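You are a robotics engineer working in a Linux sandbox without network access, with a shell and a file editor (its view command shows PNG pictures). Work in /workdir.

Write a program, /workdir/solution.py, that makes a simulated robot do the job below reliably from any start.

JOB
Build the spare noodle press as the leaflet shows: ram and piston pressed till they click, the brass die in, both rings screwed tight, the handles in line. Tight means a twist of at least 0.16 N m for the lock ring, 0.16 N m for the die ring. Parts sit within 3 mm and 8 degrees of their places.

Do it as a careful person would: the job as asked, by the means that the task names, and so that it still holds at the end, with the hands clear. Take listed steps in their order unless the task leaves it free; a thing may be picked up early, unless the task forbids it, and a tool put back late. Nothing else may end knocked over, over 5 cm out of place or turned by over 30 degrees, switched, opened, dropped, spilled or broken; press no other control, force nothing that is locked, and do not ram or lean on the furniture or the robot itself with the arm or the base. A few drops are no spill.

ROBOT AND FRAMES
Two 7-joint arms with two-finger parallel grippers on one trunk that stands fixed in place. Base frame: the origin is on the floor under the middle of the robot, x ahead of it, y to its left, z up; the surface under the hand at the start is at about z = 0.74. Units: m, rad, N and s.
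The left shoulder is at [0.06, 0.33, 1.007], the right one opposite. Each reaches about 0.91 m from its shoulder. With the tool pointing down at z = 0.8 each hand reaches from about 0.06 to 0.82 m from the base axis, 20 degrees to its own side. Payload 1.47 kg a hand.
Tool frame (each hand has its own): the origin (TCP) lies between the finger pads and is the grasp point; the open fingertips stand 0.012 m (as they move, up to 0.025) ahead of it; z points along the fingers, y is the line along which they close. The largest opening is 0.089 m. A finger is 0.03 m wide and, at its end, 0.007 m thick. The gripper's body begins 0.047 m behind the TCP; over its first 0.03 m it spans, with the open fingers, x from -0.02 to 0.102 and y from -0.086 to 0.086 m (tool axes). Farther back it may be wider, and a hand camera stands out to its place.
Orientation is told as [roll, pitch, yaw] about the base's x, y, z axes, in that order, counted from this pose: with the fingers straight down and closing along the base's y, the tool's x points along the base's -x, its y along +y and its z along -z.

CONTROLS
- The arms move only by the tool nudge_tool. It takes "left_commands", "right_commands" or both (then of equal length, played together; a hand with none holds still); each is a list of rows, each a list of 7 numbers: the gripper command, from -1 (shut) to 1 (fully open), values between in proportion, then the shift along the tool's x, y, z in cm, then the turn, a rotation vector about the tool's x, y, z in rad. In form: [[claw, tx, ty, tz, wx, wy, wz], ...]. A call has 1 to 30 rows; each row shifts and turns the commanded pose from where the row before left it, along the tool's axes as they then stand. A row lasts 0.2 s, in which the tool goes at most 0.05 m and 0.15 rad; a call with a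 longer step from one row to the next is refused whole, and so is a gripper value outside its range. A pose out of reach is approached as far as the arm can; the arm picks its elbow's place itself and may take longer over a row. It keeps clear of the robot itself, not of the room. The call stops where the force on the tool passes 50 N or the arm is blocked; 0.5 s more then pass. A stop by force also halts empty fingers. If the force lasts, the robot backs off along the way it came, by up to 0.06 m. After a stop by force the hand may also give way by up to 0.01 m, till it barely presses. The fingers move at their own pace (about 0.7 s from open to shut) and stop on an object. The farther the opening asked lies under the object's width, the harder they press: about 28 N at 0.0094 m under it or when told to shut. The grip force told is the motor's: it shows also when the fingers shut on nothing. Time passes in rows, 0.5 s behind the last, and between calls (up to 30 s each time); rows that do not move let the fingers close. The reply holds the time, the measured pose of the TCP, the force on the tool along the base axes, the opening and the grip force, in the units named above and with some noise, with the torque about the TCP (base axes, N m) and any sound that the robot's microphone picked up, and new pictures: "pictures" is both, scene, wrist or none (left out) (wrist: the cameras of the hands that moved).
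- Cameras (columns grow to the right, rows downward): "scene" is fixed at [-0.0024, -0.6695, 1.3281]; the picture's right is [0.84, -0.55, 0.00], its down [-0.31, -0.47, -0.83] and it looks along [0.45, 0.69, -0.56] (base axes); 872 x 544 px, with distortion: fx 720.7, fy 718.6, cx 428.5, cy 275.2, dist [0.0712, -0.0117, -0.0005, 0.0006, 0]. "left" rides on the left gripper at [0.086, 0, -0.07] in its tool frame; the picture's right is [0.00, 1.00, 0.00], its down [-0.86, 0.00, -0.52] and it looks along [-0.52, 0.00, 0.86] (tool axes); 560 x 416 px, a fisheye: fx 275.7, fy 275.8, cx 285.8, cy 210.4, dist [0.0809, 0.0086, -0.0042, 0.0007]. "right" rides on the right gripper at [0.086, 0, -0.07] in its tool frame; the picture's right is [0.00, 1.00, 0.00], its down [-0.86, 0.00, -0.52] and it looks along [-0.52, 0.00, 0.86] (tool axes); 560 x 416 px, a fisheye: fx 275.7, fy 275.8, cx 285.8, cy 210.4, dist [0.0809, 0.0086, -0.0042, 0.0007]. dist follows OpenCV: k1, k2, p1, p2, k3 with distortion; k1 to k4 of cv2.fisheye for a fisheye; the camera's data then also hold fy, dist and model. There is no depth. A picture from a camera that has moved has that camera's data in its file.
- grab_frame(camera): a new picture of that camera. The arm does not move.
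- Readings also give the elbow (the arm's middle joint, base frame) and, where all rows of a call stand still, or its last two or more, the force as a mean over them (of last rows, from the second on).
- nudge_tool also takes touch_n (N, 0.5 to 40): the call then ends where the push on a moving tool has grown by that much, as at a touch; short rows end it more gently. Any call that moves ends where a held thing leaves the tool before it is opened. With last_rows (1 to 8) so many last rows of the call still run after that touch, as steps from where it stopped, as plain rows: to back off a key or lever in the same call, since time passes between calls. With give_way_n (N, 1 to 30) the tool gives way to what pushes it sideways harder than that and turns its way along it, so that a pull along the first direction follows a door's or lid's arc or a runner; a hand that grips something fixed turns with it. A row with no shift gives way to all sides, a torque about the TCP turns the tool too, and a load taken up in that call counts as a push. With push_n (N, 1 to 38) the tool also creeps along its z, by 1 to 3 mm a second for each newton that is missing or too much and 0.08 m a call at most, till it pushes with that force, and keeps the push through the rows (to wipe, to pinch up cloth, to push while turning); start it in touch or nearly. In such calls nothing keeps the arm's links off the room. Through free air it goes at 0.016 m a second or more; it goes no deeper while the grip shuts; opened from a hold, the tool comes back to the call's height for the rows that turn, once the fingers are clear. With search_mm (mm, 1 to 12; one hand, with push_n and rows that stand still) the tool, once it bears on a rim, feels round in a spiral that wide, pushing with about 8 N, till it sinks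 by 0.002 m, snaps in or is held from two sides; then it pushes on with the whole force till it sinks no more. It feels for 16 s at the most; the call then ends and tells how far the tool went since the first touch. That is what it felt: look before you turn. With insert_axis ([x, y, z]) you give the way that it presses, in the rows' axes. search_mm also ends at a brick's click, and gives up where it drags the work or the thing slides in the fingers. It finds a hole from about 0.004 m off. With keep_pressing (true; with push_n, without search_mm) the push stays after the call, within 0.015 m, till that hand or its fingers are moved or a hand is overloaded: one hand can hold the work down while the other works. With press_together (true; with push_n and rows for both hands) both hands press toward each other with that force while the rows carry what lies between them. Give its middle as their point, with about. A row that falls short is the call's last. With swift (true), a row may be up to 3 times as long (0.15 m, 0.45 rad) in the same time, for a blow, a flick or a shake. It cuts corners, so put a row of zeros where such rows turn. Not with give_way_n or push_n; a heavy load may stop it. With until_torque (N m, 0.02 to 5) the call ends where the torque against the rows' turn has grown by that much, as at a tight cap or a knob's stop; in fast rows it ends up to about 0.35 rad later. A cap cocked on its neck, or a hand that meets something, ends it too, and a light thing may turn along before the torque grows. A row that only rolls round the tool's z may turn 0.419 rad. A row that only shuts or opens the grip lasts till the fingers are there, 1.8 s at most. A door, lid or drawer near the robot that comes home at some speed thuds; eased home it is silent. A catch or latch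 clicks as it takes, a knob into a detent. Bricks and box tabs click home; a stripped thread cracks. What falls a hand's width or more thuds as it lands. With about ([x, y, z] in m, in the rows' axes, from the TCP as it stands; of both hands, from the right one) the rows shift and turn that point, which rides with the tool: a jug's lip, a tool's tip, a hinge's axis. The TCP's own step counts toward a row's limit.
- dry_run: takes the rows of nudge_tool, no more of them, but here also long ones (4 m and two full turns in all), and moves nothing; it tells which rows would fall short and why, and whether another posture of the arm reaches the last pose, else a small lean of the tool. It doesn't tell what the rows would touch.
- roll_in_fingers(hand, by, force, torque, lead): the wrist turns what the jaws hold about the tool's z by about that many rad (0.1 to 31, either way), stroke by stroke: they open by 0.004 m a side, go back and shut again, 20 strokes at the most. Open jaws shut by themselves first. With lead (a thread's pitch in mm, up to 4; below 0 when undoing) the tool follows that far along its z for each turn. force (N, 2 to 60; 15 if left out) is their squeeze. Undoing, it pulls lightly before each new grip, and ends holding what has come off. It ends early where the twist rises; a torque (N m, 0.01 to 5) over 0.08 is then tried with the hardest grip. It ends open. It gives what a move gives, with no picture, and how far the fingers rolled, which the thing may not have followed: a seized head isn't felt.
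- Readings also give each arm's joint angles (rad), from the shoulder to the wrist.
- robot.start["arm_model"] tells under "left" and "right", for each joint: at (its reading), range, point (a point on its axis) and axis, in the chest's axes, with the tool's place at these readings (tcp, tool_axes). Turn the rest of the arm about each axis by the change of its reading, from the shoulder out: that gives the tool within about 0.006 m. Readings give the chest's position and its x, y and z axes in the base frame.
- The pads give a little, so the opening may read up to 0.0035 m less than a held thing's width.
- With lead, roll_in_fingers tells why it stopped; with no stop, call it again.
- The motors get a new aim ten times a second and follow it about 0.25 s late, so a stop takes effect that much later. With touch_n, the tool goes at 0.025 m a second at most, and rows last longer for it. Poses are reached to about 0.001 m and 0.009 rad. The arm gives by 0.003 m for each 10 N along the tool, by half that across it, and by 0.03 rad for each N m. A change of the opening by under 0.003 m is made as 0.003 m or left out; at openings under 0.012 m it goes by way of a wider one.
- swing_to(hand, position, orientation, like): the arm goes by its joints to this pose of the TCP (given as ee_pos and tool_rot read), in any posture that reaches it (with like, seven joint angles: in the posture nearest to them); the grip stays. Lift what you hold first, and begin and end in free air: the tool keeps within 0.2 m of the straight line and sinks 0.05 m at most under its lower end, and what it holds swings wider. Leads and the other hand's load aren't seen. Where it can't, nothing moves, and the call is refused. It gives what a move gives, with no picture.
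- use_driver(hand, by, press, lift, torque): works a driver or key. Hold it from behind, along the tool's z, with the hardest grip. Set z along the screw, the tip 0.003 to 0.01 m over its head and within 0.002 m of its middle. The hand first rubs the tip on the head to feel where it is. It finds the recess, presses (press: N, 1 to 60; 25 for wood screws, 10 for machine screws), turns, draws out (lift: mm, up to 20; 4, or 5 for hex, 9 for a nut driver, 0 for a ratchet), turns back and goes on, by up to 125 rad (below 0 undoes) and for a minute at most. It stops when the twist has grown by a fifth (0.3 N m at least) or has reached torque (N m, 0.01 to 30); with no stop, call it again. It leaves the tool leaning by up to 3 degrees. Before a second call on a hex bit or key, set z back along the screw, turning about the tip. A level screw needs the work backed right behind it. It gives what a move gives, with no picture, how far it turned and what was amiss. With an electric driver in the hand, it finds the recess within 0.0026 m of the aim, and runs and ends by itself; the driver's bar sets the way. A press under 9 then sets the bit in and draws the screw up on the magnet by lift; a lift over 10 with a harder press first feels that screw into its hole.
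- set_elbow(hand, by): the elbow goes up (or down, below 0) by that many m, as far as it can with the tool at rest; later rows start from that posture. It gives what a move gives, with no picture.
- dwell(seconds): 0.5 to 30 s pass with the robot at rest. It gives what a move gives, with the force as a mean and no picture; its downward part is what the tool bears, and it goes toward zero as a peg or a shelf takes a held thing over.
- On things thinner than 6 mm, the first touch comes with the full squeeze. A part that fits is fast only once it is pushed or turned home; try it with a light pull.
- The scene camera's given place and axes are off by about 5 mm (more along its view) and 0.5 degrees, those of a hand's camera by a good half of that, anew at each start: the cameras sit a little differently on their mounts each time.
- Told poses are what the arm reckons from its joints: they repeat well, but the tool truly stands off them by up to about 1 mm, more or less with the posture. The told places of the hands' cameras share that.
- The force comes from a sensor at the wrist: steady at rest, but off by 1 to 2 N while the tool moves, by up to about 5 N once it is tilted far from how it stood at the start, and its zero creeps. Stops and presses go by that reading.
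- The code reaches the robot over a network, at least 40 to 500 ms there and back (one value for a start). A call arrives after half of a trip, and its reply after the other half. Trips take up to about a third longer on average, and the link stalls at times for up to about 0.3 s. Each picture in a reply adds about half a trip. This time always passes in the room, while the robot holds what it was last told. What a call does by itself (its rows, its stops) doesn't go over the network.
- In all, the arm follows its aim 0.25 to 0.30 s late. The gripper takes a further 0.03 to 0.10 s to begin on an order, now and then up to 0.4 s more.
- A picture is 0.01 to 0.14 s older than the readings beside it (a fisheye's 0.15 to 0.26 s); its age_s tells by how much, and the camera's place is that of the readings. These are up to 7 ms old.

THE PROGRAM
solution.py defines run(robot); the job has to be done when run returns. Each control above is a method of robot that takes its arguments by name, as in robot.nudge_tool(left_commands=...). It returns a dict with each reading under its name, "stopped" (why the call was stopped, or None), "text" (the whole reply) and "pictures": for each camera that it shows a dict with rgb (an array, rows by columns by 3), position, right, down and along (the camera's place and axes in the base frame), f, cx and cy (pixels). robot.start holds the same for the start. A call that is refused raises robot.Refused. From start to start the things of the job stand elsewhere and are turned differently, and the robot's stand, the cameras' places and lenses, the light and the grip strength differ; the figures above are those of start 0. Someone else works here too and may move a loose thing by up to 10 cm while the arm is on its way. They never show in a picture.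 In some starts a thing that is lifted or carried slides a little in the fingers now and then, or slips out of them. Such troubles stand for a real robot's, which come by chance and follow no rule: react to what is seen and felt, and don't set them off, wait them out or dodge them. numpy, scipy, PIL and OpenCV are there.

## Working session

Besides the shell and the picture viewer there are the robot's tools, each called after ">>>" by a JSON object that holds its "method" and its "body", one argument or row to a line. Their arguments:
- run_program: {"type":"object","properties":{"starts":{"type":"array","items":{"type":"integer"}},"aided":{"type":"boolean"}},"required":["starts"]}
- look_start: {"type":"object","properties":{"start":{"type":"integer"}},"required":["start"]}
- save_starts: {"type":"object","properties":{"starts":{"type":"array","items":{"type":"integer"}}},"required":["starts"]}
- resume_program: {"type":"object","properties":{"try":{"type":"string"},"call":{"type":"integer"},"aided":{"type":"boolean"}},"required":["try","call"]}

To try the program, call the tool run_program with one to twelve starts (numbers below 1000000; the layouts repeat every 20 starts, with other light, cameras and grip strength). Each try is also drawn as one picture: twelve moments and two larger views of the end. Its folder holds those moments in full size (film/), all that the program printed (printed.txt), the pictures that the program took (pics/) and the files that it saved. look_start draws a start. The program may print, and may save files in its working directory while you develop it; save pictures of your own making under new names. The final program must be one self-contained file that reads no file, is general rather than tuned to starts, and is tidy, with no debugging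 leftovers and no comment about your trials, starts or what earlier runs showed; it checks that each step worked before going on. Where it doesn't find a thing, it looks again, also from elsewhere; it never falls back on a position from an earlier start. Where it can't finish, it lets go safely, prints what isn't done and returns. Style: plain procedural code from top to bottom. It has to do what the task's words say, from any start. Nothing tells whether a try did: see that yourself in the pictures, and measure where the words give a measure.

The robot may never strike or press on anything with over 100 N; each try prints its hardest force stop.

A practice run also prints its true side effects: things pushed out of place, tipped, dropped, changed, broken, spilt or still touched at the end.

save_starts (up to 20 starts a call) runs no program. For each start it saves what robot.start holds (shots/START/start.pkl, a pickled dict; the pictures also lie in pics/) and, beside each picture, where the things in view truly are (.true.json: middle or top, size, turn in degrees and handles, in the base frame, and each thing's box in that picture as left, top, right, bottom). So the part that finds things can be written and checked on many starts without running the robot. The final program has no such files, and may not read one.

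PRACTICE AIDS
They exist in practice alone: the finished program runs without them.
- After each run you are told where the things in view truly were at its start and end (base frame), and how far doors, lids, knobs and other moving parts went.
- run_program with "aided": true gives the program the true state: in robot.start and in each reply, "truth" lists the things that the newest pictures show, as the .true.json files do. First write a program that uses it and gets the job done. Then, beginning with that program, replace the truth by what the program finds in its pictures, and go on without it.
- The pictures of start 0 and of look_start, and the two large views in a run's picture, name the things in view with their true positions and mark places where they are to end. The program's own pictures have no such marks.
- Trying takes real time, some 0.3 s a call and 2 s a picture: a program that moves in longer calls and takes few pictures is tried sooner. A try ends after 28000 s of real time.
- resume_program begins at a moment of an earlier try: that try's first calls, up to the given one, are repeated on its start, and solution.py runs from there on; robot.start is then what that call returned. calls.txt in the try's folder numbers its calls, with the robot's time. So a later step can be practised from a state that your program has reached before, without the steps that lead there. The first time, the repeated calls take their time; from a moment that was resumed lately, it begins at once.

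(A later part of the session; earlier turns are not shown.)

```bash
cd /workdir/dev; cat p6_survey.py p7_pick.py
```

```text
# ---------------------------------------------------------------- surveying

def tour(w, hand, stations):
    park(w, OTHER[hand])
    views = []
    for x, y, z, side in stations:
        travel(w, hand, [x, y * SIDE[hand], z], tool_rot(side * SIDE[hand]), FULL_OPENING)
        views.append(look(w, hand))
    return views


def calibrate_cameras(w):
    """Returns the survey's views, which are among those that the calibration takes."""
    survey_views = []
    for hand in SIDE:
        rise(w, hand, max(0.001, 1.04 - w.aim[hand][0][2]))
    for hand in SIDE:
        views = tour(w, hand, SURVEY + SWEEP)
        if not calibrate(w.cameras[hand], views) and not calibrate(w.cameras[hand], views + tour(w, hand, SWEEP[::-1])):
            raise Impasse(f'the {hand} camera does not see enough of the table')
        survey_views += renewed(views[:len(SURVEY) + 1])
    return survey_views


def top_handle(w):
    return 'dark' if 'dark' in w.built else 'pale'


def place_press(w, centre, turn):
    for name, height in w.built.items():
        w.parts[name] = (at_height(centre, TABLE + height), turn)


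def locate_parts(w, views):
    """Finds the press and the loose parts afresh, the larger ones first."""
    w.parts = {}
    if w.built:
        handle = top_handle(w)
        pose = find(views, handle, [((TABLE + w.built[handle]) * UP, np.eye(3))], {})
        if pose is not None:
            place_press(w, *pose)
    for name in sorted(PARTS, key=lambda name: -PARTS[name]['radius']):
        pose = None if name in w.built else find(views, name, resting_poses(name), w.parts)
        if pose is not None:
            w.parts[name] = pose


def map_scenery(w, views):
    """Marks the bare table, and puts posts on all else: low ones, or a slope where a leaflet leans back."""
    grid = table_grid(*AREA, 0.01)
    bare = from_above(views, [view.table for view in views], grid) > 0.3
    for name, pose in w.parts.items():
        for x, y, z, radius in part_spheres(name, pose):
            bare |= np.hypot(grid[..., 0] - x, grid[..., 1] - y) < radius + 0.008 + 0.2 * (z - TABLE)
    paper = cv2.blur(from_above(views, [likeness(view, 'paper') for view in views], grid), (7, 7)) > 0.3
    rows = np.arange(len(grid))[:, None]
    last_bare = np.maximum.accumulate(np.where(bare, rows, -1), axis=0)
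    leaflet = ~bare & (last_bare >= 0) & np.take_along_axis(paper, np.minimum(last_bare + 4, len(grid) - 1), axis=0)
    tops = TABLE + np.where(leaflet, np.minimum(0.0175 * (rows - last_bare), 0.265), 0.028)
    border = ~bare & (cv2.dilate(np.uint8(bare), np.ones((5, 5))) > 0)
    sparse = ~bare & (rows % 2 == 0) & (np.arange(grid.shape[1]) % 2 == 0)
    chosen = border | (sparse & leaflet)
    w.scenery = np.c_[grid[chosen][:, :2], tops[chosen], np.where(border, 0.004, 0.012)[chosen]]
    w.room = 0.01 * cv2.distanceTransform(np.uint8(bare), cv2.DIST_L2, 5) - 0.005
    draw_map(w, grid, bare, tops)  # DBG


def survey(w, needed, views=None):
    """Looks over the table with both hands, and again from elsewhere while a needed part isn't found."""
    for stations in (SURVEY, SURVEY + ELSEWHERE, ELSEWHERE):
        views = views or tour(w, 'right', stations) + tour(w, 'left', stations)
        locate_parts(w, views)
        if stations is not ELSEWHERE:
            map_scenery(w, views)
        missing = [name for name in needed if name not in w.parts]
        if not missing:
            return
        log('TROUBLE missing', missing)  # DBG
        views = None
    raise Impasse(title(missing[0]) + ' is nowhere to be seen')


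def track(w, view, name, guess, shift=0.004):
    """The pose of a part that should be about at the guess; a mishap if it is not there."""
    others = dict(w.parts)
    if w.load is not None:
        others[w.load.name] = absolute(measured(w, w.load.hand), w.load.pose)
    pose, edges = fit([view], name, guess, on_table(name, guess, shift), others)
    log('  track', name, 'edges %.2f' % edges, 'moved', 1000 * (pose[0] - guess[0]), 'err', error(w, name, pose))  # DBG
    if edges < SHARP:
        raise Mishap(title(name) + ' is not where it was')
    return pose


def track_press(w, view):
    """Measures the press by its topmost part; returns that part's name."""
    top = max(w.built, key=lambda name: w.built[name] + PARTS[name]['height'])
    place_press(w, *track(w, view, top, w.parts[top], 0.003))
    return top

# ---------------------------------------------------------------- picking up and putting down

def pose_merit(hand, pos, rot, spheres, obstacles):
    """Rates a hand pose by its room, the arm's stretch, the tool's lean and the wrist's twist."""
    reach = max(stretch(hand, pos, rot), stretch(hand, pos + 0.12 * UP, rot))
    lean = np.arccos(np.clip(-rot[2, 2], -1, 1))
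    room = clearance(spheres, (pos, rot), obstacles)
    return (min(room, 0.025) + 4 * min(room - 0.004, 0) - 0.02 * reach - 0.1 * max(0, reach - 0.66)
            - 5 * max(0, reach - 0.705) - 0.03 * lean - 0.01 * max(0, abs(wrist_twist(hand, pos, rot)) - 2.0))


def grasp_point(name, pose, rot):
    """Where the TCP goes to take this part from the table with the tool turned so."""
    if is_lying(pose):
        pads = pose[0] + min(0.028, PARTS[name]['height'] / 2 - 0.008 * (name == 'sleeve')) * pose[1][:, 2]
        height = pads[2] + 0.014 + 0.02 * abs(rot[2, 1]) + 0.01 * abs(rot[2, 0])
        return pads + (height - pads[2]) / rot[2, 2] * rot[:, 2]
    pads = at_height(pose[0], TABLE + PARTS[name]['grip'] - 0.018)
    return pads - 0.018 * rot[:, 2] + 0.012 * abs(rot[2, 0]) * UP


def plan_grasp(w, name):
    """Chooses the hand, the tool's turn and the opening for a part, unlike those that met something."""
    pose = w.parts[name]
    leans = [(0, 0), (0.2, 0), (-0.2, 0), (0.35, 0), (-0.35, 0)]
    if name in HANDLES:
        sides = bearing(pose[1][:, 0]) + np.array([0, np.pi])
    elif is_lying(pose):
        sides = [bearing(-pose[1][:, 2])]
        leans += [(pitch, roll) for pitch in (0, 0.2, -0.2, 0.35, -0.35, -0.55) for roll in (0.2, -0.2, 0.35, -0.35, 0.5, -0.5)]
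    else:
        sides = np.radians(np.arange(0, 360, 15))
    obstacles, options = posts(w, without=[name]), []
    for spare in (0.022, 0.011):
        opening = min(FULL_OPENING, PARTS[name]['width'] + spare)
        for rot in (tool_rot(side, *lean) for side in sides for lean in leans):
            pos = grasp_point(name, pose, rot)
            tried = sum(apart(pos, place) < 0.02 and abs(rot[:, 1] @ turn[:, 1]) > 0.9 and abs(opening - width) < 0.003
                        for place, turn, width in w.blocked)
            options += [(pose_merit(hand, pos, rot, hand_spheres(opening), obstacles) + spare - 0.1 * tried, hand, rot, opening)
                        for hand in SIDE]
    merit, hand, rot, opening = max(options, key=lambda option: option[0])  # DBG
    log('plan', name, hand, 'merit %.3f room %.3f stretch %.3f twist %.2f lean %.2f open %.3f' % (merit, clearance(hand_spheres(opening), (grasp_point(name, pose, rot), rot), obstacles), stretch(hand, grasp_point(name, pose, rot), rot), wrist_twist(hand, pose[0], rot), np.arccos(np.clip(-rot[2, 2], -1, 1)), opening))  # DBG
    return max(options, key=lambda option: option[0])[1:]


def end_for_end(name, pose):
    """The other way in which a lying part might point."""
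    middle = pose[0] + (0.046 if name == 'ram' else PARTS[name]['height'] / 2) * pose[1][:, 2]
    turn = spin(np.pi * UP)
    return middle + turn @ (pose[0] - middle), turn @ pose[1]


def tell_ends_apart(w, name):
    """Looks at a lying part from the side, where its two ends differ most."""
    pose = w.parts[name]
    middle, stations = middle_of(name, pose), []
    for hand in SIDE:
        for side in bearing(pose[1][:, 2]) + np.array([0.5, -0.5]) * np.pi:
            for pitch in (0.0, 0.3, -0.3):
                rot = tool_rot(side, pitch)
                pos = middle + 0.12 * UP + (0.06 * np.cos(side - bearing(shoulder(hand) - middle)) + 0.02) * level(side)
                stations.append((pose_merit(hand, pos, rot, hand_spheres(FULL_OPENING), posts(w)), hand, pos, rot))
    _, hand, pos, rot = max(stations, key=lambda station: station[0])
    park(w, OTHER[hand])
    travel(w, hand, pos, rot, FULL_OPENING)
    view = look(w, hand)
    like, ways = likeness(view, name), []
    for guess in (pose, end_for_end(name, pose)):
        seen, edges = fit([view], name, guess, on_table(name, guess, 0.004))
        tip = seen[0] + circle(0.002, PARTS[name]['height'] - 0.003) @ seen[1].T
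        ways.append((edges + 0.2 * (name == 'ram') * sample(like, project(view, tip)).mean(), seen))
    log('  ends', [round(float(m), 2) for m, _ in ways])  # DBG
    w.parts[name] = track(w, view, name, max(ways, key=lambda way: way[0])[1])


def shut_on(w, hand, name, pose):
    """Grips a part and returns where the pads have brought it: midway between them, and square to them."""
    if abs(set_fingers(w, hand, 0) - PARTS[name]['width']) > 0.004:
        raise Mishap('the fingers missed ' + title(name))
    local = relative(measured(w, hand), pose)
    axis = local[1][:, 0 if name in HANDLES else 2]
    turn = align(axis, axis * [1, 0, 1] / np.hypot(axis[0], axis[2])) @ local[1]
    return absolute(measured(w, hand), (local[0] * [1, 0, 1], turn))


def take_load(w, hand, name, view, pose):
    """Notes a part's pose in the fingers, and how a free fit sees it there, to tell a slide from later."""
    looks = fit([view], name, pose, in_fingers(view.tool[1]))[0]
    w.parts.pop(name, None)
    w.load = SimpleNamespace(name=name, hand=hand, pose=relative(view.tool, pose), looks=relative(view.tool, looks))


def check_load(w, view):
    """Makes sure that the part is still held, and follows it if it slid in the fingers."""
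    load = w.load
    seen, edges = fit([view], load.name, absolute(view.tool, load.looks), in_fingers(view.tool[1], 1.5))
    seen = relative(view.tool, seen)
    shift, turn = seen[0] - load.looks[0], turn_between(load.looks[1], seen[1])
    log('  load', load.name, 'edges %.2f' % edges, 1000 * shift, turn, 'err', error(w, load.name, absolute(view.tool, load.pose)))  # DBG
    if edges < SHARP - 0.04 or abs(view.gap - PARTS[load.name]['width']) > 0.005:
        raise Mishap(title(load.name) + ' is no longer well held')
    if np.linalg.norm(shift) > 0.0014 or np.linalg.norm(turn) > 0.04:
        load.pose, load.looks = (load.pose[0] + shift, spin(turn) @ load.pose[1]), seen
        log('  SLID', load.name, 'err', error(w, load.name, absolute(view.tool, load.pose)))  # DBG


def pick_up(w, name):
    if is_lying(w.parts[name]) and name not in REVERSIBLE:
        tell_ends_apart(w, name)
    hand, rot, opening = plan_grasp(w, name)
    park(w, OTHER[hand])
    travel(w, hand, grasp_point(name, w.parts[name], rot) + 0.09 * UP, rot, opening)
    pose = track(w, look(w, hand), name, w.parts[name])
    if name in HANDLES or is_lying(pose):
        rot = spin(turn_between(w.parts[name][1], pose[1])[2] * UP) @ rot
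    w.parts[name], pos = pose, grasp_point(name, pose, rot)
    move(w, hand, pos + 0.05 * UP, rot)
    if move(w, hand, pos, step=0.005, touch_n=6):
        w.blocked.append((pos, rot, opening))
        raise Mishap('the fingers met something near ' + title(name))
    pose = shut_on(w, hand, name, track(w, look(w, hand), name, pose, 0.002))
    view = look(w, hand)
    resting = (at_height(pose[0], w.parts[name][0][2]), align(pose[1][:, 2], w.parts[name][1][:, 2]) @ pose[1])
    take_load(w, hand, name, view, track(w, view, name, pose if is_lying(pose) else resting, 0.0015))
    show(w, hand, 'gripped')  # DBG
    if move(w, hand, w.aim[hand][0] + 0.045 * UP, step=0.015):
        raise Mishap(title(name) + ' was lost as it was lifted')


def holding_pose(w, foot, side, axis=UP):
    """The tool pose, with the camera at this bearing, that holds the load with this foot and axis."""
    offset, turn = w.load.pose
    rot = align(tool_rot(side) @ turn[:, 2], axis) @ tool_rot(side)
    return foot - rot @ offset, rot


def let_go(w, hand):
    set_fingers(w, hand, min(FULL_OPENING, w.reply[hand + '_finger_gap'] + 0.02))
    if w.load is not None and w.load.hand == hand:
        w.load = None


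def put_down(w, place, side):
    """Sets the load on the table with its middle over this place, in the way that it is held."""
    name, hand = w.load.name, w.load.hand
    axis = tool_rot(side) @ w.load.pose[1][:, 2]
    lying = abs(axis[2]) < 0.7
    axis = level(bearing(axis)) if lying else np.sign(axis[2]) * UP
    middle = at_height(place, TABLE + (PARTS[name]['radius'] if lying else PARTS[name]['height'] / 2))
    pos, rot = holding_pose(w, middle - PARTS[name]['height'] / 2 * axis, side, axis)
    travel(w, hand, pos + 0.04 * UP, rot)
    move(w, hand, pos - 0.008 * UP, step=0.004, touch_n=3)
    show(w, hand, 'set down')  # DBG
    w.parts[name] = absolute((pos, rot), w.load.pose)
    let_go(w, hand)
    rise(w, hand, 0.09)


def room_at(w, points):
    """How far these points lie within the bare table."""
    return sample(w.room, ((points[..., :2] - AREA[0]) / 0.01)[..., ::-1])


def put_aside(w):
    """Sets the load down on the nearest roomy spot."""
    hand = w.load.hand
    pos, rot = w.aim[hand]
    spheres = np.vstack([hand_spheres(FULL_OPENING), part_spheres(w.load.name, w.load.pose)])
    obstacles, height = posts(w), TABLE + w.load.pose[0][2]
    spots = table_grid((0.3, -0.36), (0.34, 0.73), 0.03).reshape(-1, 3)
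    spots = spots[room_at(w, spots) > 0.04]
    rot = tool_rot(camera_side(rot))
    best = max(spots, key=lambda spot: pose_merit(hand, at_height(spot, height), rot, spheres, obstacles) - 0.02 * apart(spot, pos))
    put_down(w, best, camera_side(rot))


# ---------------------------------------------------------------- turning a part over

def reach_across(w, hand, pos, rolled=False):
    """Swings the tool level, pointing at the other hand, with its camera below it or, rolled, behind it."""
    s = SIDE[hand]
    rot = np.array([[0, s, 0], [0, 0, -s], [-1, 0, 0]], float)
    travel(w, hand, [0.42, 0.2 * s, 1.02], tool_rot(-1.57 * s))
    if not swing(w, hand, pos, rot, like=[0.1, 0.27, 0.13, 2.36, 1.76, 1.43, 0.5]):
        raise Mishap(f'the {hand} arm could not reach across')


def point_down(w, hand):
    """Brings a tool that is level back to pointing down."""
    if w.aim[hand][1][2, 2] > -0.5:
        s = SIDE[hand]
        move(w, hand, w.aim[hand][0] + [0, 0.1 * s, 0], step=0.025)
        if not swing(w, hand, [0.36, 0.3 * s, 1.02], tool_rot(-1.57 * s), like=[0, 0, 0, 2, 0, 1.2, -1.5]):
            move(w, hand, [0.36, 0.3 * s, 1.04], tool_rot(-1.57 * s))


def hand_over(w):
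    """Turns a part that was lying upright and lets the other hand take it from above."""
    name, giver = w.load.name, w.load.hand
    taker, foot = OTHER[giver], np.array([0.42, 0.0, 0.97])
    reach_across(w, giver, foot + [0, 0.02 * SIDE[giver], 0.03])
    rot = align(w.aim[giver][1] @ w.load.pose[1][:, 2], UP) @ w.aim[giver][1]
    if move(w, giver, foot - rot @ w.load.pose[0], rot):
        raise Mishap(title(name) + ' was lost as it was turned')
    log('  presented', w.reply[giver + '_joint angles'])  # DBG
    grip = (PARTS[name]['grip'] + 0.006 * (name == 'ram')) * UP
    travel(w, taker, foot + grip + 0.06 * UP, tool_rot(np.pi), PARTS[name]['width'] + 0.024)
    view = look(w, taker)
    pose = absolute(measured(w, giver), w.load.pose)
    pose, edges = fit([view], name, pose, in_fingers(w.aim[giver][1], 1.5))
    log('  offered edges %.2f' % edges, 1000 * (pose[0] - foot), 'err', error(w, name, pose))  # DBG
    if edges < SHARP - 0.06 or move(w, taker, pose[0] + grip @ pose[1].T, step=0.005, touch_n=6):
        raise Mishap(title(name) + ' could not be handed over')
    pose = relative(measured(w, taker), shut_on(w, taker, name, pose))
    show(w, taker, 'taken')  # DBG
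    let_go(w, giver)
    w.load = SimpleNamespace(name=name, hand=taker, pose=pose, looks=pose)
    point_down(w, giver)
    view = look(w, taker)
    pose, edges = fit([view], name, absolute(view.tool, pose), in_fingers(view.tool[1], 1.5))
    log('  taken edges %.2f' % edges, relative(view.tool, pose), 'err', error(w, name, pose))  # DBG
    take_load(w, taker, name, view, pose)
    park(w, giver)
```

```bash
cd /workdir/dev; cat p8_build.py p9_debug.py; ls /workdir/runs | tail -5
```

```text
# ---------------------------------------------------------------- the place to build

def holder_pose(centre, end):
    return at_height(centre + 0.112 * level(end), TABLE + 0.032), tool_rot(end, pitch=-0.44)


def plan_holder(centre, direction, obstacles):
    """The best hand and end to hold the handles by: merit, hand, bearing of that end."""
    options = []
    for hand in SIDE:
        for end in (direction, direction + np.pi):
            pos, rot = holder_pose(centre, end)
            room = min(clearance(hand_spheres(0.07), (pos - back * rot[:, 2], rot), obstacles) for back in (0, 0.08))
            own_side = np.cos(end - bearing(shoulder(hand) - centre))
            options.append((min(room, 0.015) - 0.05 * max(0, 0.6 - own_side) + 0.002 * own_side, hand, end))
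    return max(options)


def site_faults(w, centre, direction):
    """By how much a site lacks room to hold the press, to screw on it, and to take the other parts, or lacks reach."""
    body = part_spheres('pale', (centre, spin(direction * UP)))
    above = np.array([[0, 0, 0.15, 0.11], [0, 0, 0.22, 0.11]])
    lacks = [0.012 - plan_holder(centre, direction, w.scenery)[0],
             0.01 - clearance(above, (centre, np.eye(3)), w.scenery),
             max(apart(centre, shoulder(hand)) for hand in SIDE) - 0.59,
             0.004 - (room_at(w, body[3:-3]) - body[3:-3, 3]).min()]
    for name, pose in w.parts.items():
        if name != 'pale':
            around = part_spheres(name, pose)
            if name == 'dark' or is_lying(pose):
                across = np.cross(UP, pose[1][:, 0 if name == 'dark' else 2]) * (PARTS[name]['width'] / 2 + 0.014)
                fingers = grasp_point(name, pose, TOOL_DOWN) + [across, -across]
                around = np.vstack([around, np.c_[fingers, [0.012, 0.012]]])
                lacks.append(0.085 - min(apart(centre, finger) for finger in fingers))
            gaps = np.linalg.norm(around[:, None, :2] - body[:, :2], axis=2) - around[:, 3:] - body[:, 3]
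            lacks += [2 * (0.012 - gaps.min()), 0.085 - apart(centre, pose[0])]
    return np.maximum(lacks, 0).sum()


def choose_site(w):
    """Moves the pale handle to where both arms can work on it, unless it lies well already."""
    pose = w.parts['pale']
    present = site_faults(w, pose[0], bearing(pose[1][:, 0]))
    log('site faults %.4f' % present)  # DBG
    if present > 0.002:
        obstacles, options = posts(w, without=['pale']), []
        for centre in table_grid((0.32, -0.16), (0.25, 0.33), 0.02).reshape(-1, 3):
            for direction in np.radians(np.arange(0, 180, 15)):
                body = part_spheres('pale', (centre, spin(direction * UP)))
                if (room_at(w, body) - body[:, 3]).min() > 0.004 and clearance(body, (np.zeros(3), np.eye(3)), posts(w, ['pale'])) > -1:
                    room = min(clearance(hand_spheres(0.086), (centre + 0.025 * UP, tool_rot(direction)), obstacles),
                               clearance(body - [*centre, 0], (centre, np.eye(3)), obstacles))
                    if room > 0.006:
                        cost = site_faults(w, centre, direction) + 0.01 * apart(centre, (0.45, 0)) - 0.1 * min(room, 0.03)
                        options.append((cost, centre, direction))
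        cost, centre, direction = min(options, key=lambda option: option[0], default=(present, None, None))
        log('new site', len(options), cost, centre, direction)  # DBG
        if cost < present - 0.002:
            pick_up(w, 'pale')
            hand = w.load.hand
            put_down(w, centre, min((direction, direction + np.pi), key=lambda side: abs(wrist_twist(hand, centre, tool_rot(side)))))
            w.parts['pale'] = track(w, look(w, hand), 'pale', w.parts['pale'])
    w.built['pale'] = 0.0


# ---------------------------------------------------------------- putting parts on

def foot_height(w):
    return absolute(measured(w, w.load.hand), w.load.pose)[0][2] - TABLE


def lower(w, goal):
    """Lowers the load by feel till its foot is at the goal or it goes no deeper; returns the foot's height."""
    hand = w.load.hand
    for _ in range(5):
        before = foot_height(w)
        stopped = move(w, hand, w.aim[hand][0] + (goal - before) * UP, step=0.004, touch_n=3)
        show(w, hand, 'lower %s foot %.4f' % (w.load.name, foot_height(w)))  # DBG
        if w.reply[hand + '_finger_gap'] < PARTS[w.load.name]['width'] - 0.006:
            raise Mishap(title(w.load.name) + ' left the fingers')
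        if not stopped or before - foot_height(w) < 0.0015:
            break
    return foot_height(w)


def press_home(w):
    """Pushes the load down; tells whether it clicked."""
    hand = w.load.hand
    for force in (20, 24, 28):
        play(w, hand, [w.aim[hand]] * 8, push_n=force)
        show(w, hand, 'press foot %.4f' % foot_height(w))  # DBG
        clicked = 'heard' in w.reply['text']
        if clicked:
            break
    move(w, hand, w.aim[hand][0] + 0.004 * UP, step=0.002)
    return clicked


def put_on(w):
    """Sets the load on the press."""
    name, hand = w.load.name, w.load.hand
    part, (centre, turn) = PARTS[name], w.parts['pale']
    sides = bearing(turn[:, 0]) + np.array([0, np.pi]) if name == 'dark' else np.radians(np.arange(0, 360, 15))
    spheres, obstacles = hand_spheres(part['width'] + 0.02), posts(w, without=w.built)
    side = max(sides, key=lambda side: pose_merit(hand, *holding_pose(w, centre + part['stops'] * UP, side), spheres, obstacles)
               - 0.001 * abs(wrap(side - camera_side(w.aim[hand][1]))))
    aside = 0.07 * level(side + np.pi / 2) if name == 'dark' else -0.025 * level(side)
    travel(w, hand, *holding_pose(w, centre + (part['meets'] + 0.03) * UP + aside, side))
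    view = look(w, hand)
    check_load(w, view)
    track_press(w, view)
    for nudge in ((0, 0), (1, 0), (-1, 0), (0, 1), (0, -1)):
        foot = w.parts['pale'][0] + 0.0013 * (nudge[0] * level(side) + nudge[1] * level(side + np.pi / 2))
        move(w, hand, *holding_pose(w, foot + (part['meets'] + 0.01) * UP, side), step=0.02)
        settle(w, hand)
        if DEBUG and nudge == (0, 0): look(w, hand); log('  over', name, relative_error(w, name))  # DBG
        height = lower(w, part['stops'] - 0.006 * (name != 'dark'))
        if height < max(part['stops'] + 0.0025, part['meets'] - 0.008):
            break
        log('TROUBLE rim', name, height)  # DBG
        rise(w, hand, part['meets'] + 0.006 - height, step=0.005)
    else:
        raise Mishap(title(name) + ' does not go on')
    if name in SNAP_FITS and not press_home(w):
        raise Mishap(title(name) + ' did not click')
    let_go(w, hand)
    move(w, hand, at_height(w.aim[hand][0], 0.93))
    w.built[name] = part['home']
    place_press(w, *w.parts['pale'])
    check_seated(w, look(w, hand), name)


def check_seated(w, view, name):
    """A part that stands too high would seem to be off the press's axis."""
    handle = top_handle(w)
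    place_press(w, *track(w, view, handle, w.parts[handle]))
    other = 'barrel' if name == 'dark' else name
    off = apart(track(w, view, other, w.parts[other], 0.003)[0], w.parts[handle][0])
    log('  seated', name, '%.1f' % (1000 * off))  # DBG
    if off > 0.004:
        log('TROUBLE seated', name, off)  # DBG


def add_part(w, name):
    upright = w.parts[name][1][2, 2] > 0.7
    pick_up(w, name)
    if not upright:
        hand_over(w)
    put_on(w)


# ---------------------------------------------------------------- screwing

def screw(w, name):
    """One hand pinches both handles in line at one end, and the other screws the ring tight."""
    centre, turn = w.parts['dark']
    _, holder, end = plan_holder(centre, bearing(turn[:, 0]), posts(w, without=w.built))
    hand = OTHER[holder]
    park(w, hand)
    pos, rot = holder_pose(centre, end)
    travel(w, holder, pos - 0.09 * rot[:, 2], rot, 0.07)
    if move(w, holder, pos, step=0.005, touch_n=6) or not 0.024 < set_fingers(w, holder, 0) < 0.034:
        raise Mishap('the handles could not be pinched in line')
    show(w, holder, 'holding')  # DBG
    travel(w, hand, at_height(centre, 0.94), tool_rot(bearing(centre - shoulder(hand)) + 1.5), PARTS[name]['width'] + 0.014)
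    track_press(w, look(w, hand))
    start = w.parts[name][0] + (PARTS[name]['grip'] - 0.002) * UP
    move(w, hand, at_height(start, 0.93))
    if move(w, hand, start, step=0.005, touch_n=6):
        raise Mishap('the fingers met something near ' + title(name))
    for _ in range(3):
        w.reply = w.robot.roll_in_fingers(hand=hand, by=20, force=20, torque=TORQUES[name], lead=3)
        show(w, hand, 'rolled')  # DBG
        if w.reply['stopped']:
            break
    tight = 'torque asked for' in w.reply['text']
    w.aim[hand] = measured(w, hand)
    w.claw[hand] = 2 * w.reply[hand + '_finger_gap'] / FULL_OPENING - 1
    log('  sank %.4f' % (start[2] - w.aim[hand][0][2]))  # DBG
    w.built[name] = PARTS[name]['home'] - THREAD_TRAVEL
    place_press(w, *w.parts['dark'])
    move(w, hand, at_height(w.aim[hand][0], 0.94))
    check_seated(w, look(w, hand), name)
    park(w, hand)
    let_go(w, holder)
    move(w, holder, w.aim[holder][0] - 0.09 * rot[:, 2], step=0.02)
    if not tight:
        raise Mishap(title(name) + ' did not come tight')


# ---------------------------------------------------------------- the job

def clear_hands(w):
    """Puts down what is held, lets go and lifts both hands."""
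    if w.load is not None and abs(w.reply[w.load.hand + '_finger_gap'] - PARTS[w.load.name]['width']) > 0.008:
        w.load = None
    for hand in sorted(SIDE, key=lambda hand: -w.aim[hand][1][2, 2]  * -1):
        if w.load is None or w.load.hand != hand:
            let_go(w, hand)
        if w.aim[hand][1][2, 2] < -0.5:
            rise(w, hand, max(0.03, 0.93 - w.aim[hand][0][2]), step=0.02)
        point_down(w, hand)
    if w.load is not None:
        park(w, OTHER[w.load.hand])
        put_aside(w)


def persist(w, step, name):
    """Does a step; after a mishap it clears the hands, looks again and starts the step anew."""
    for attempt in range(6):
        try:
            if attempt:
                clear_hands(w)
            if attempt or name not in w.parts:
                survey(w, ['pale', name])
            if step is add_part and name in w.built:
                return
            return step(w, name)
        except Mishap as mishap:
            print(f'{mishap}; looking again')
            log('TROUBLE', mishap, w.reply['time'], truth_of(w, name))  # DBG
    raise Impasse('too many mishaps with ' + title(name))


def run(robot):
    w = SimpleNamespace(robot=robot, reply=robot.start, aim={}, claw={}, cameras={}, parts={}, built={}, load=None,
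                        scenery=np.zeros((0, 4)), room=None, blocked=[])
    for hand in SIDE:
        w.aim[hand], w.claw[hand], w.cameras[hand] = measured(w, hand), 1.0, told_camera(w, hand)
    try:
        survey(w, list(PARTS), calibrate_cameras(w))
        for name in PARTS:
            persist(w, (lambda w, name: choose_site(w)) if name == 'pale' else add_part, name)
            if name in TORQUES:
                persist(w, screw, name)
        for hand in SIDE:
            park(w, hand)
        print('done')
    except Impasse as impasse:
        print(impasse)
    finally:  # DBG
        dump(w)  # DBG


import pickle, builtins, warnings, sys, time
warnings.simplefilter('ignore')
np.set_printoptions(precision=3, suppress=True, linewidth=250, legacy='1.25')
NAMES={'pale wooden handle':'pale','dark wooden handle':'dark','pipe barrel':'barrel','ribbed sleeve':'sleeve','brass noodle die':'die','wooden ram':'ram','piston head':'piston','lock ring':'lock','die ring':'cap','slotted ribbon die':'slot','leaflet':'leaflet'}
DEBUG=True
LOG=[]; LOGF=open('log.txt','w'); TRUTH={}; MAPS=[]
def log(*a):
    s=' '.join(map(str,a)).replace('\n',' ')
    builtins.print(s,file=LOGF,flush=True)
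    if 'TROUBLE' in s and 'stop' not in s[:13]: builtins.print(s[:130])
def print(*a):
    log('PRINT',*a)
    if 'looking again' not in str(a): builtins.print(*a)
def record(w,hand):
    T={NAMES.get(t['name'],t['name']):t for t in w.reply.get('truth',[])}
    TRUTH.clear(); TRUTH.update(T)
    f=sys._getframe(2); tag=f.f_code.co_name+' '+str(f.f_locals.get('name',''))
    log('look',len(LOG),tag,hand,'t',w.reply['time'],'cpu %.0f'%time.process_time())
    LOG.append(dict(tag=tag,hand=hand,pos=measured(w,hand)[0],R=measured(w,hand)[1],pic=w.reply['pictures'][hand],truth=T,gap=w.reply[hand+'_finger_gap'],load=None if w.load is None else dict(vars(w.load)),parts=dict(w.parts),time=w.reply['time']))
def error(w,name,pose):
    if name not in TRUTH: return None
    side=camera_side(LOG[-1]['R']); A=np.array([level(side),level(side+np.pi/2),UP])
    return (1000*A@(middle_of(name,pose)-TRUTH[name]['centre'])).round(1), TRUTH[name]['tilt']
def relative_error(w,name):
    last=list(w.built)[-1]
    if name in TRUTH and last in TRUTH:
        side=camera_side(LOG[-1]['R']); A=np.array([level(side),level(side+np.pi/2)])
        return (1000*A@(np.array(TRUTH[name]['centre'])-TRUTH[last]['centre'])).round(1), TRUTH[name]['tilt']
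def truth_of(w,name):
    T={NAMES.get(t['name'],t['name']):t for t in w.reply.get('truth',[])}
    return (T[name]['centre'],T[name]['tilt']) if name in T else ''
def show(w,h,tag=''):
    r=w.reply; log('  ',tag,'t',r['time'],h[0],r[h+'_ee_pos'],'F',r[h+'_contact_force'],'T',r[h+'_torque'],'gap',r[h+'_finger_gap'],r[h+'_grasp_force'],'q7',r[h+'_joint angles'][6],(r['stopped'] or '')[:70],' | '.join(l for l in r['text'].split('\n') if not l.startswith(('time','left_','right_','chest','left joints','right joints','stopped in row')))[:250])
def draw_map(w,grid,bare,tops):
    im=np.zeros(bare.shape+(3,),np.uint8); im[bare]=(60,130,60); im=cv2.resize(im,None,fx=5,fy=5,interpolation=cv2.INTER_NEAREST)
    px=lambda x,y:(int((y-AREA[0][1])*500+2),int((x-AREA[0][0])*500+2))
    for x,y,t,r in posts(w): cv2.circle(im,px(x,y),max(1,int(r*500)),(255,int(min(255,(t-TABLE)*900)),int(min(255,(t-TABLE)*900))),-1)
    for n,p in w.parts.items(): cv2.putText(im,n,px(*p[0][:2]),0,.45,(0,255,255),1)
    cv2.imwrite('map%d.png'%len(MAPS),im); MAPS.append(1)
def dump(w):
    log('end',w.reply['time'],'cpu %.0f'%time.process_time())
    pickle.dump(LOG,open('data.pkl','wb'))
    pickle.dump({h:SimpleNamespace(**{**vars(c),'lens':{k:v for k,v in c.lens.items() if k!='rgb'}}) for h,c in w.cameras.items()},open('cams.pkl','wb'))
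021_start57
021_start58
021_start59
021_start60
022_start62
```

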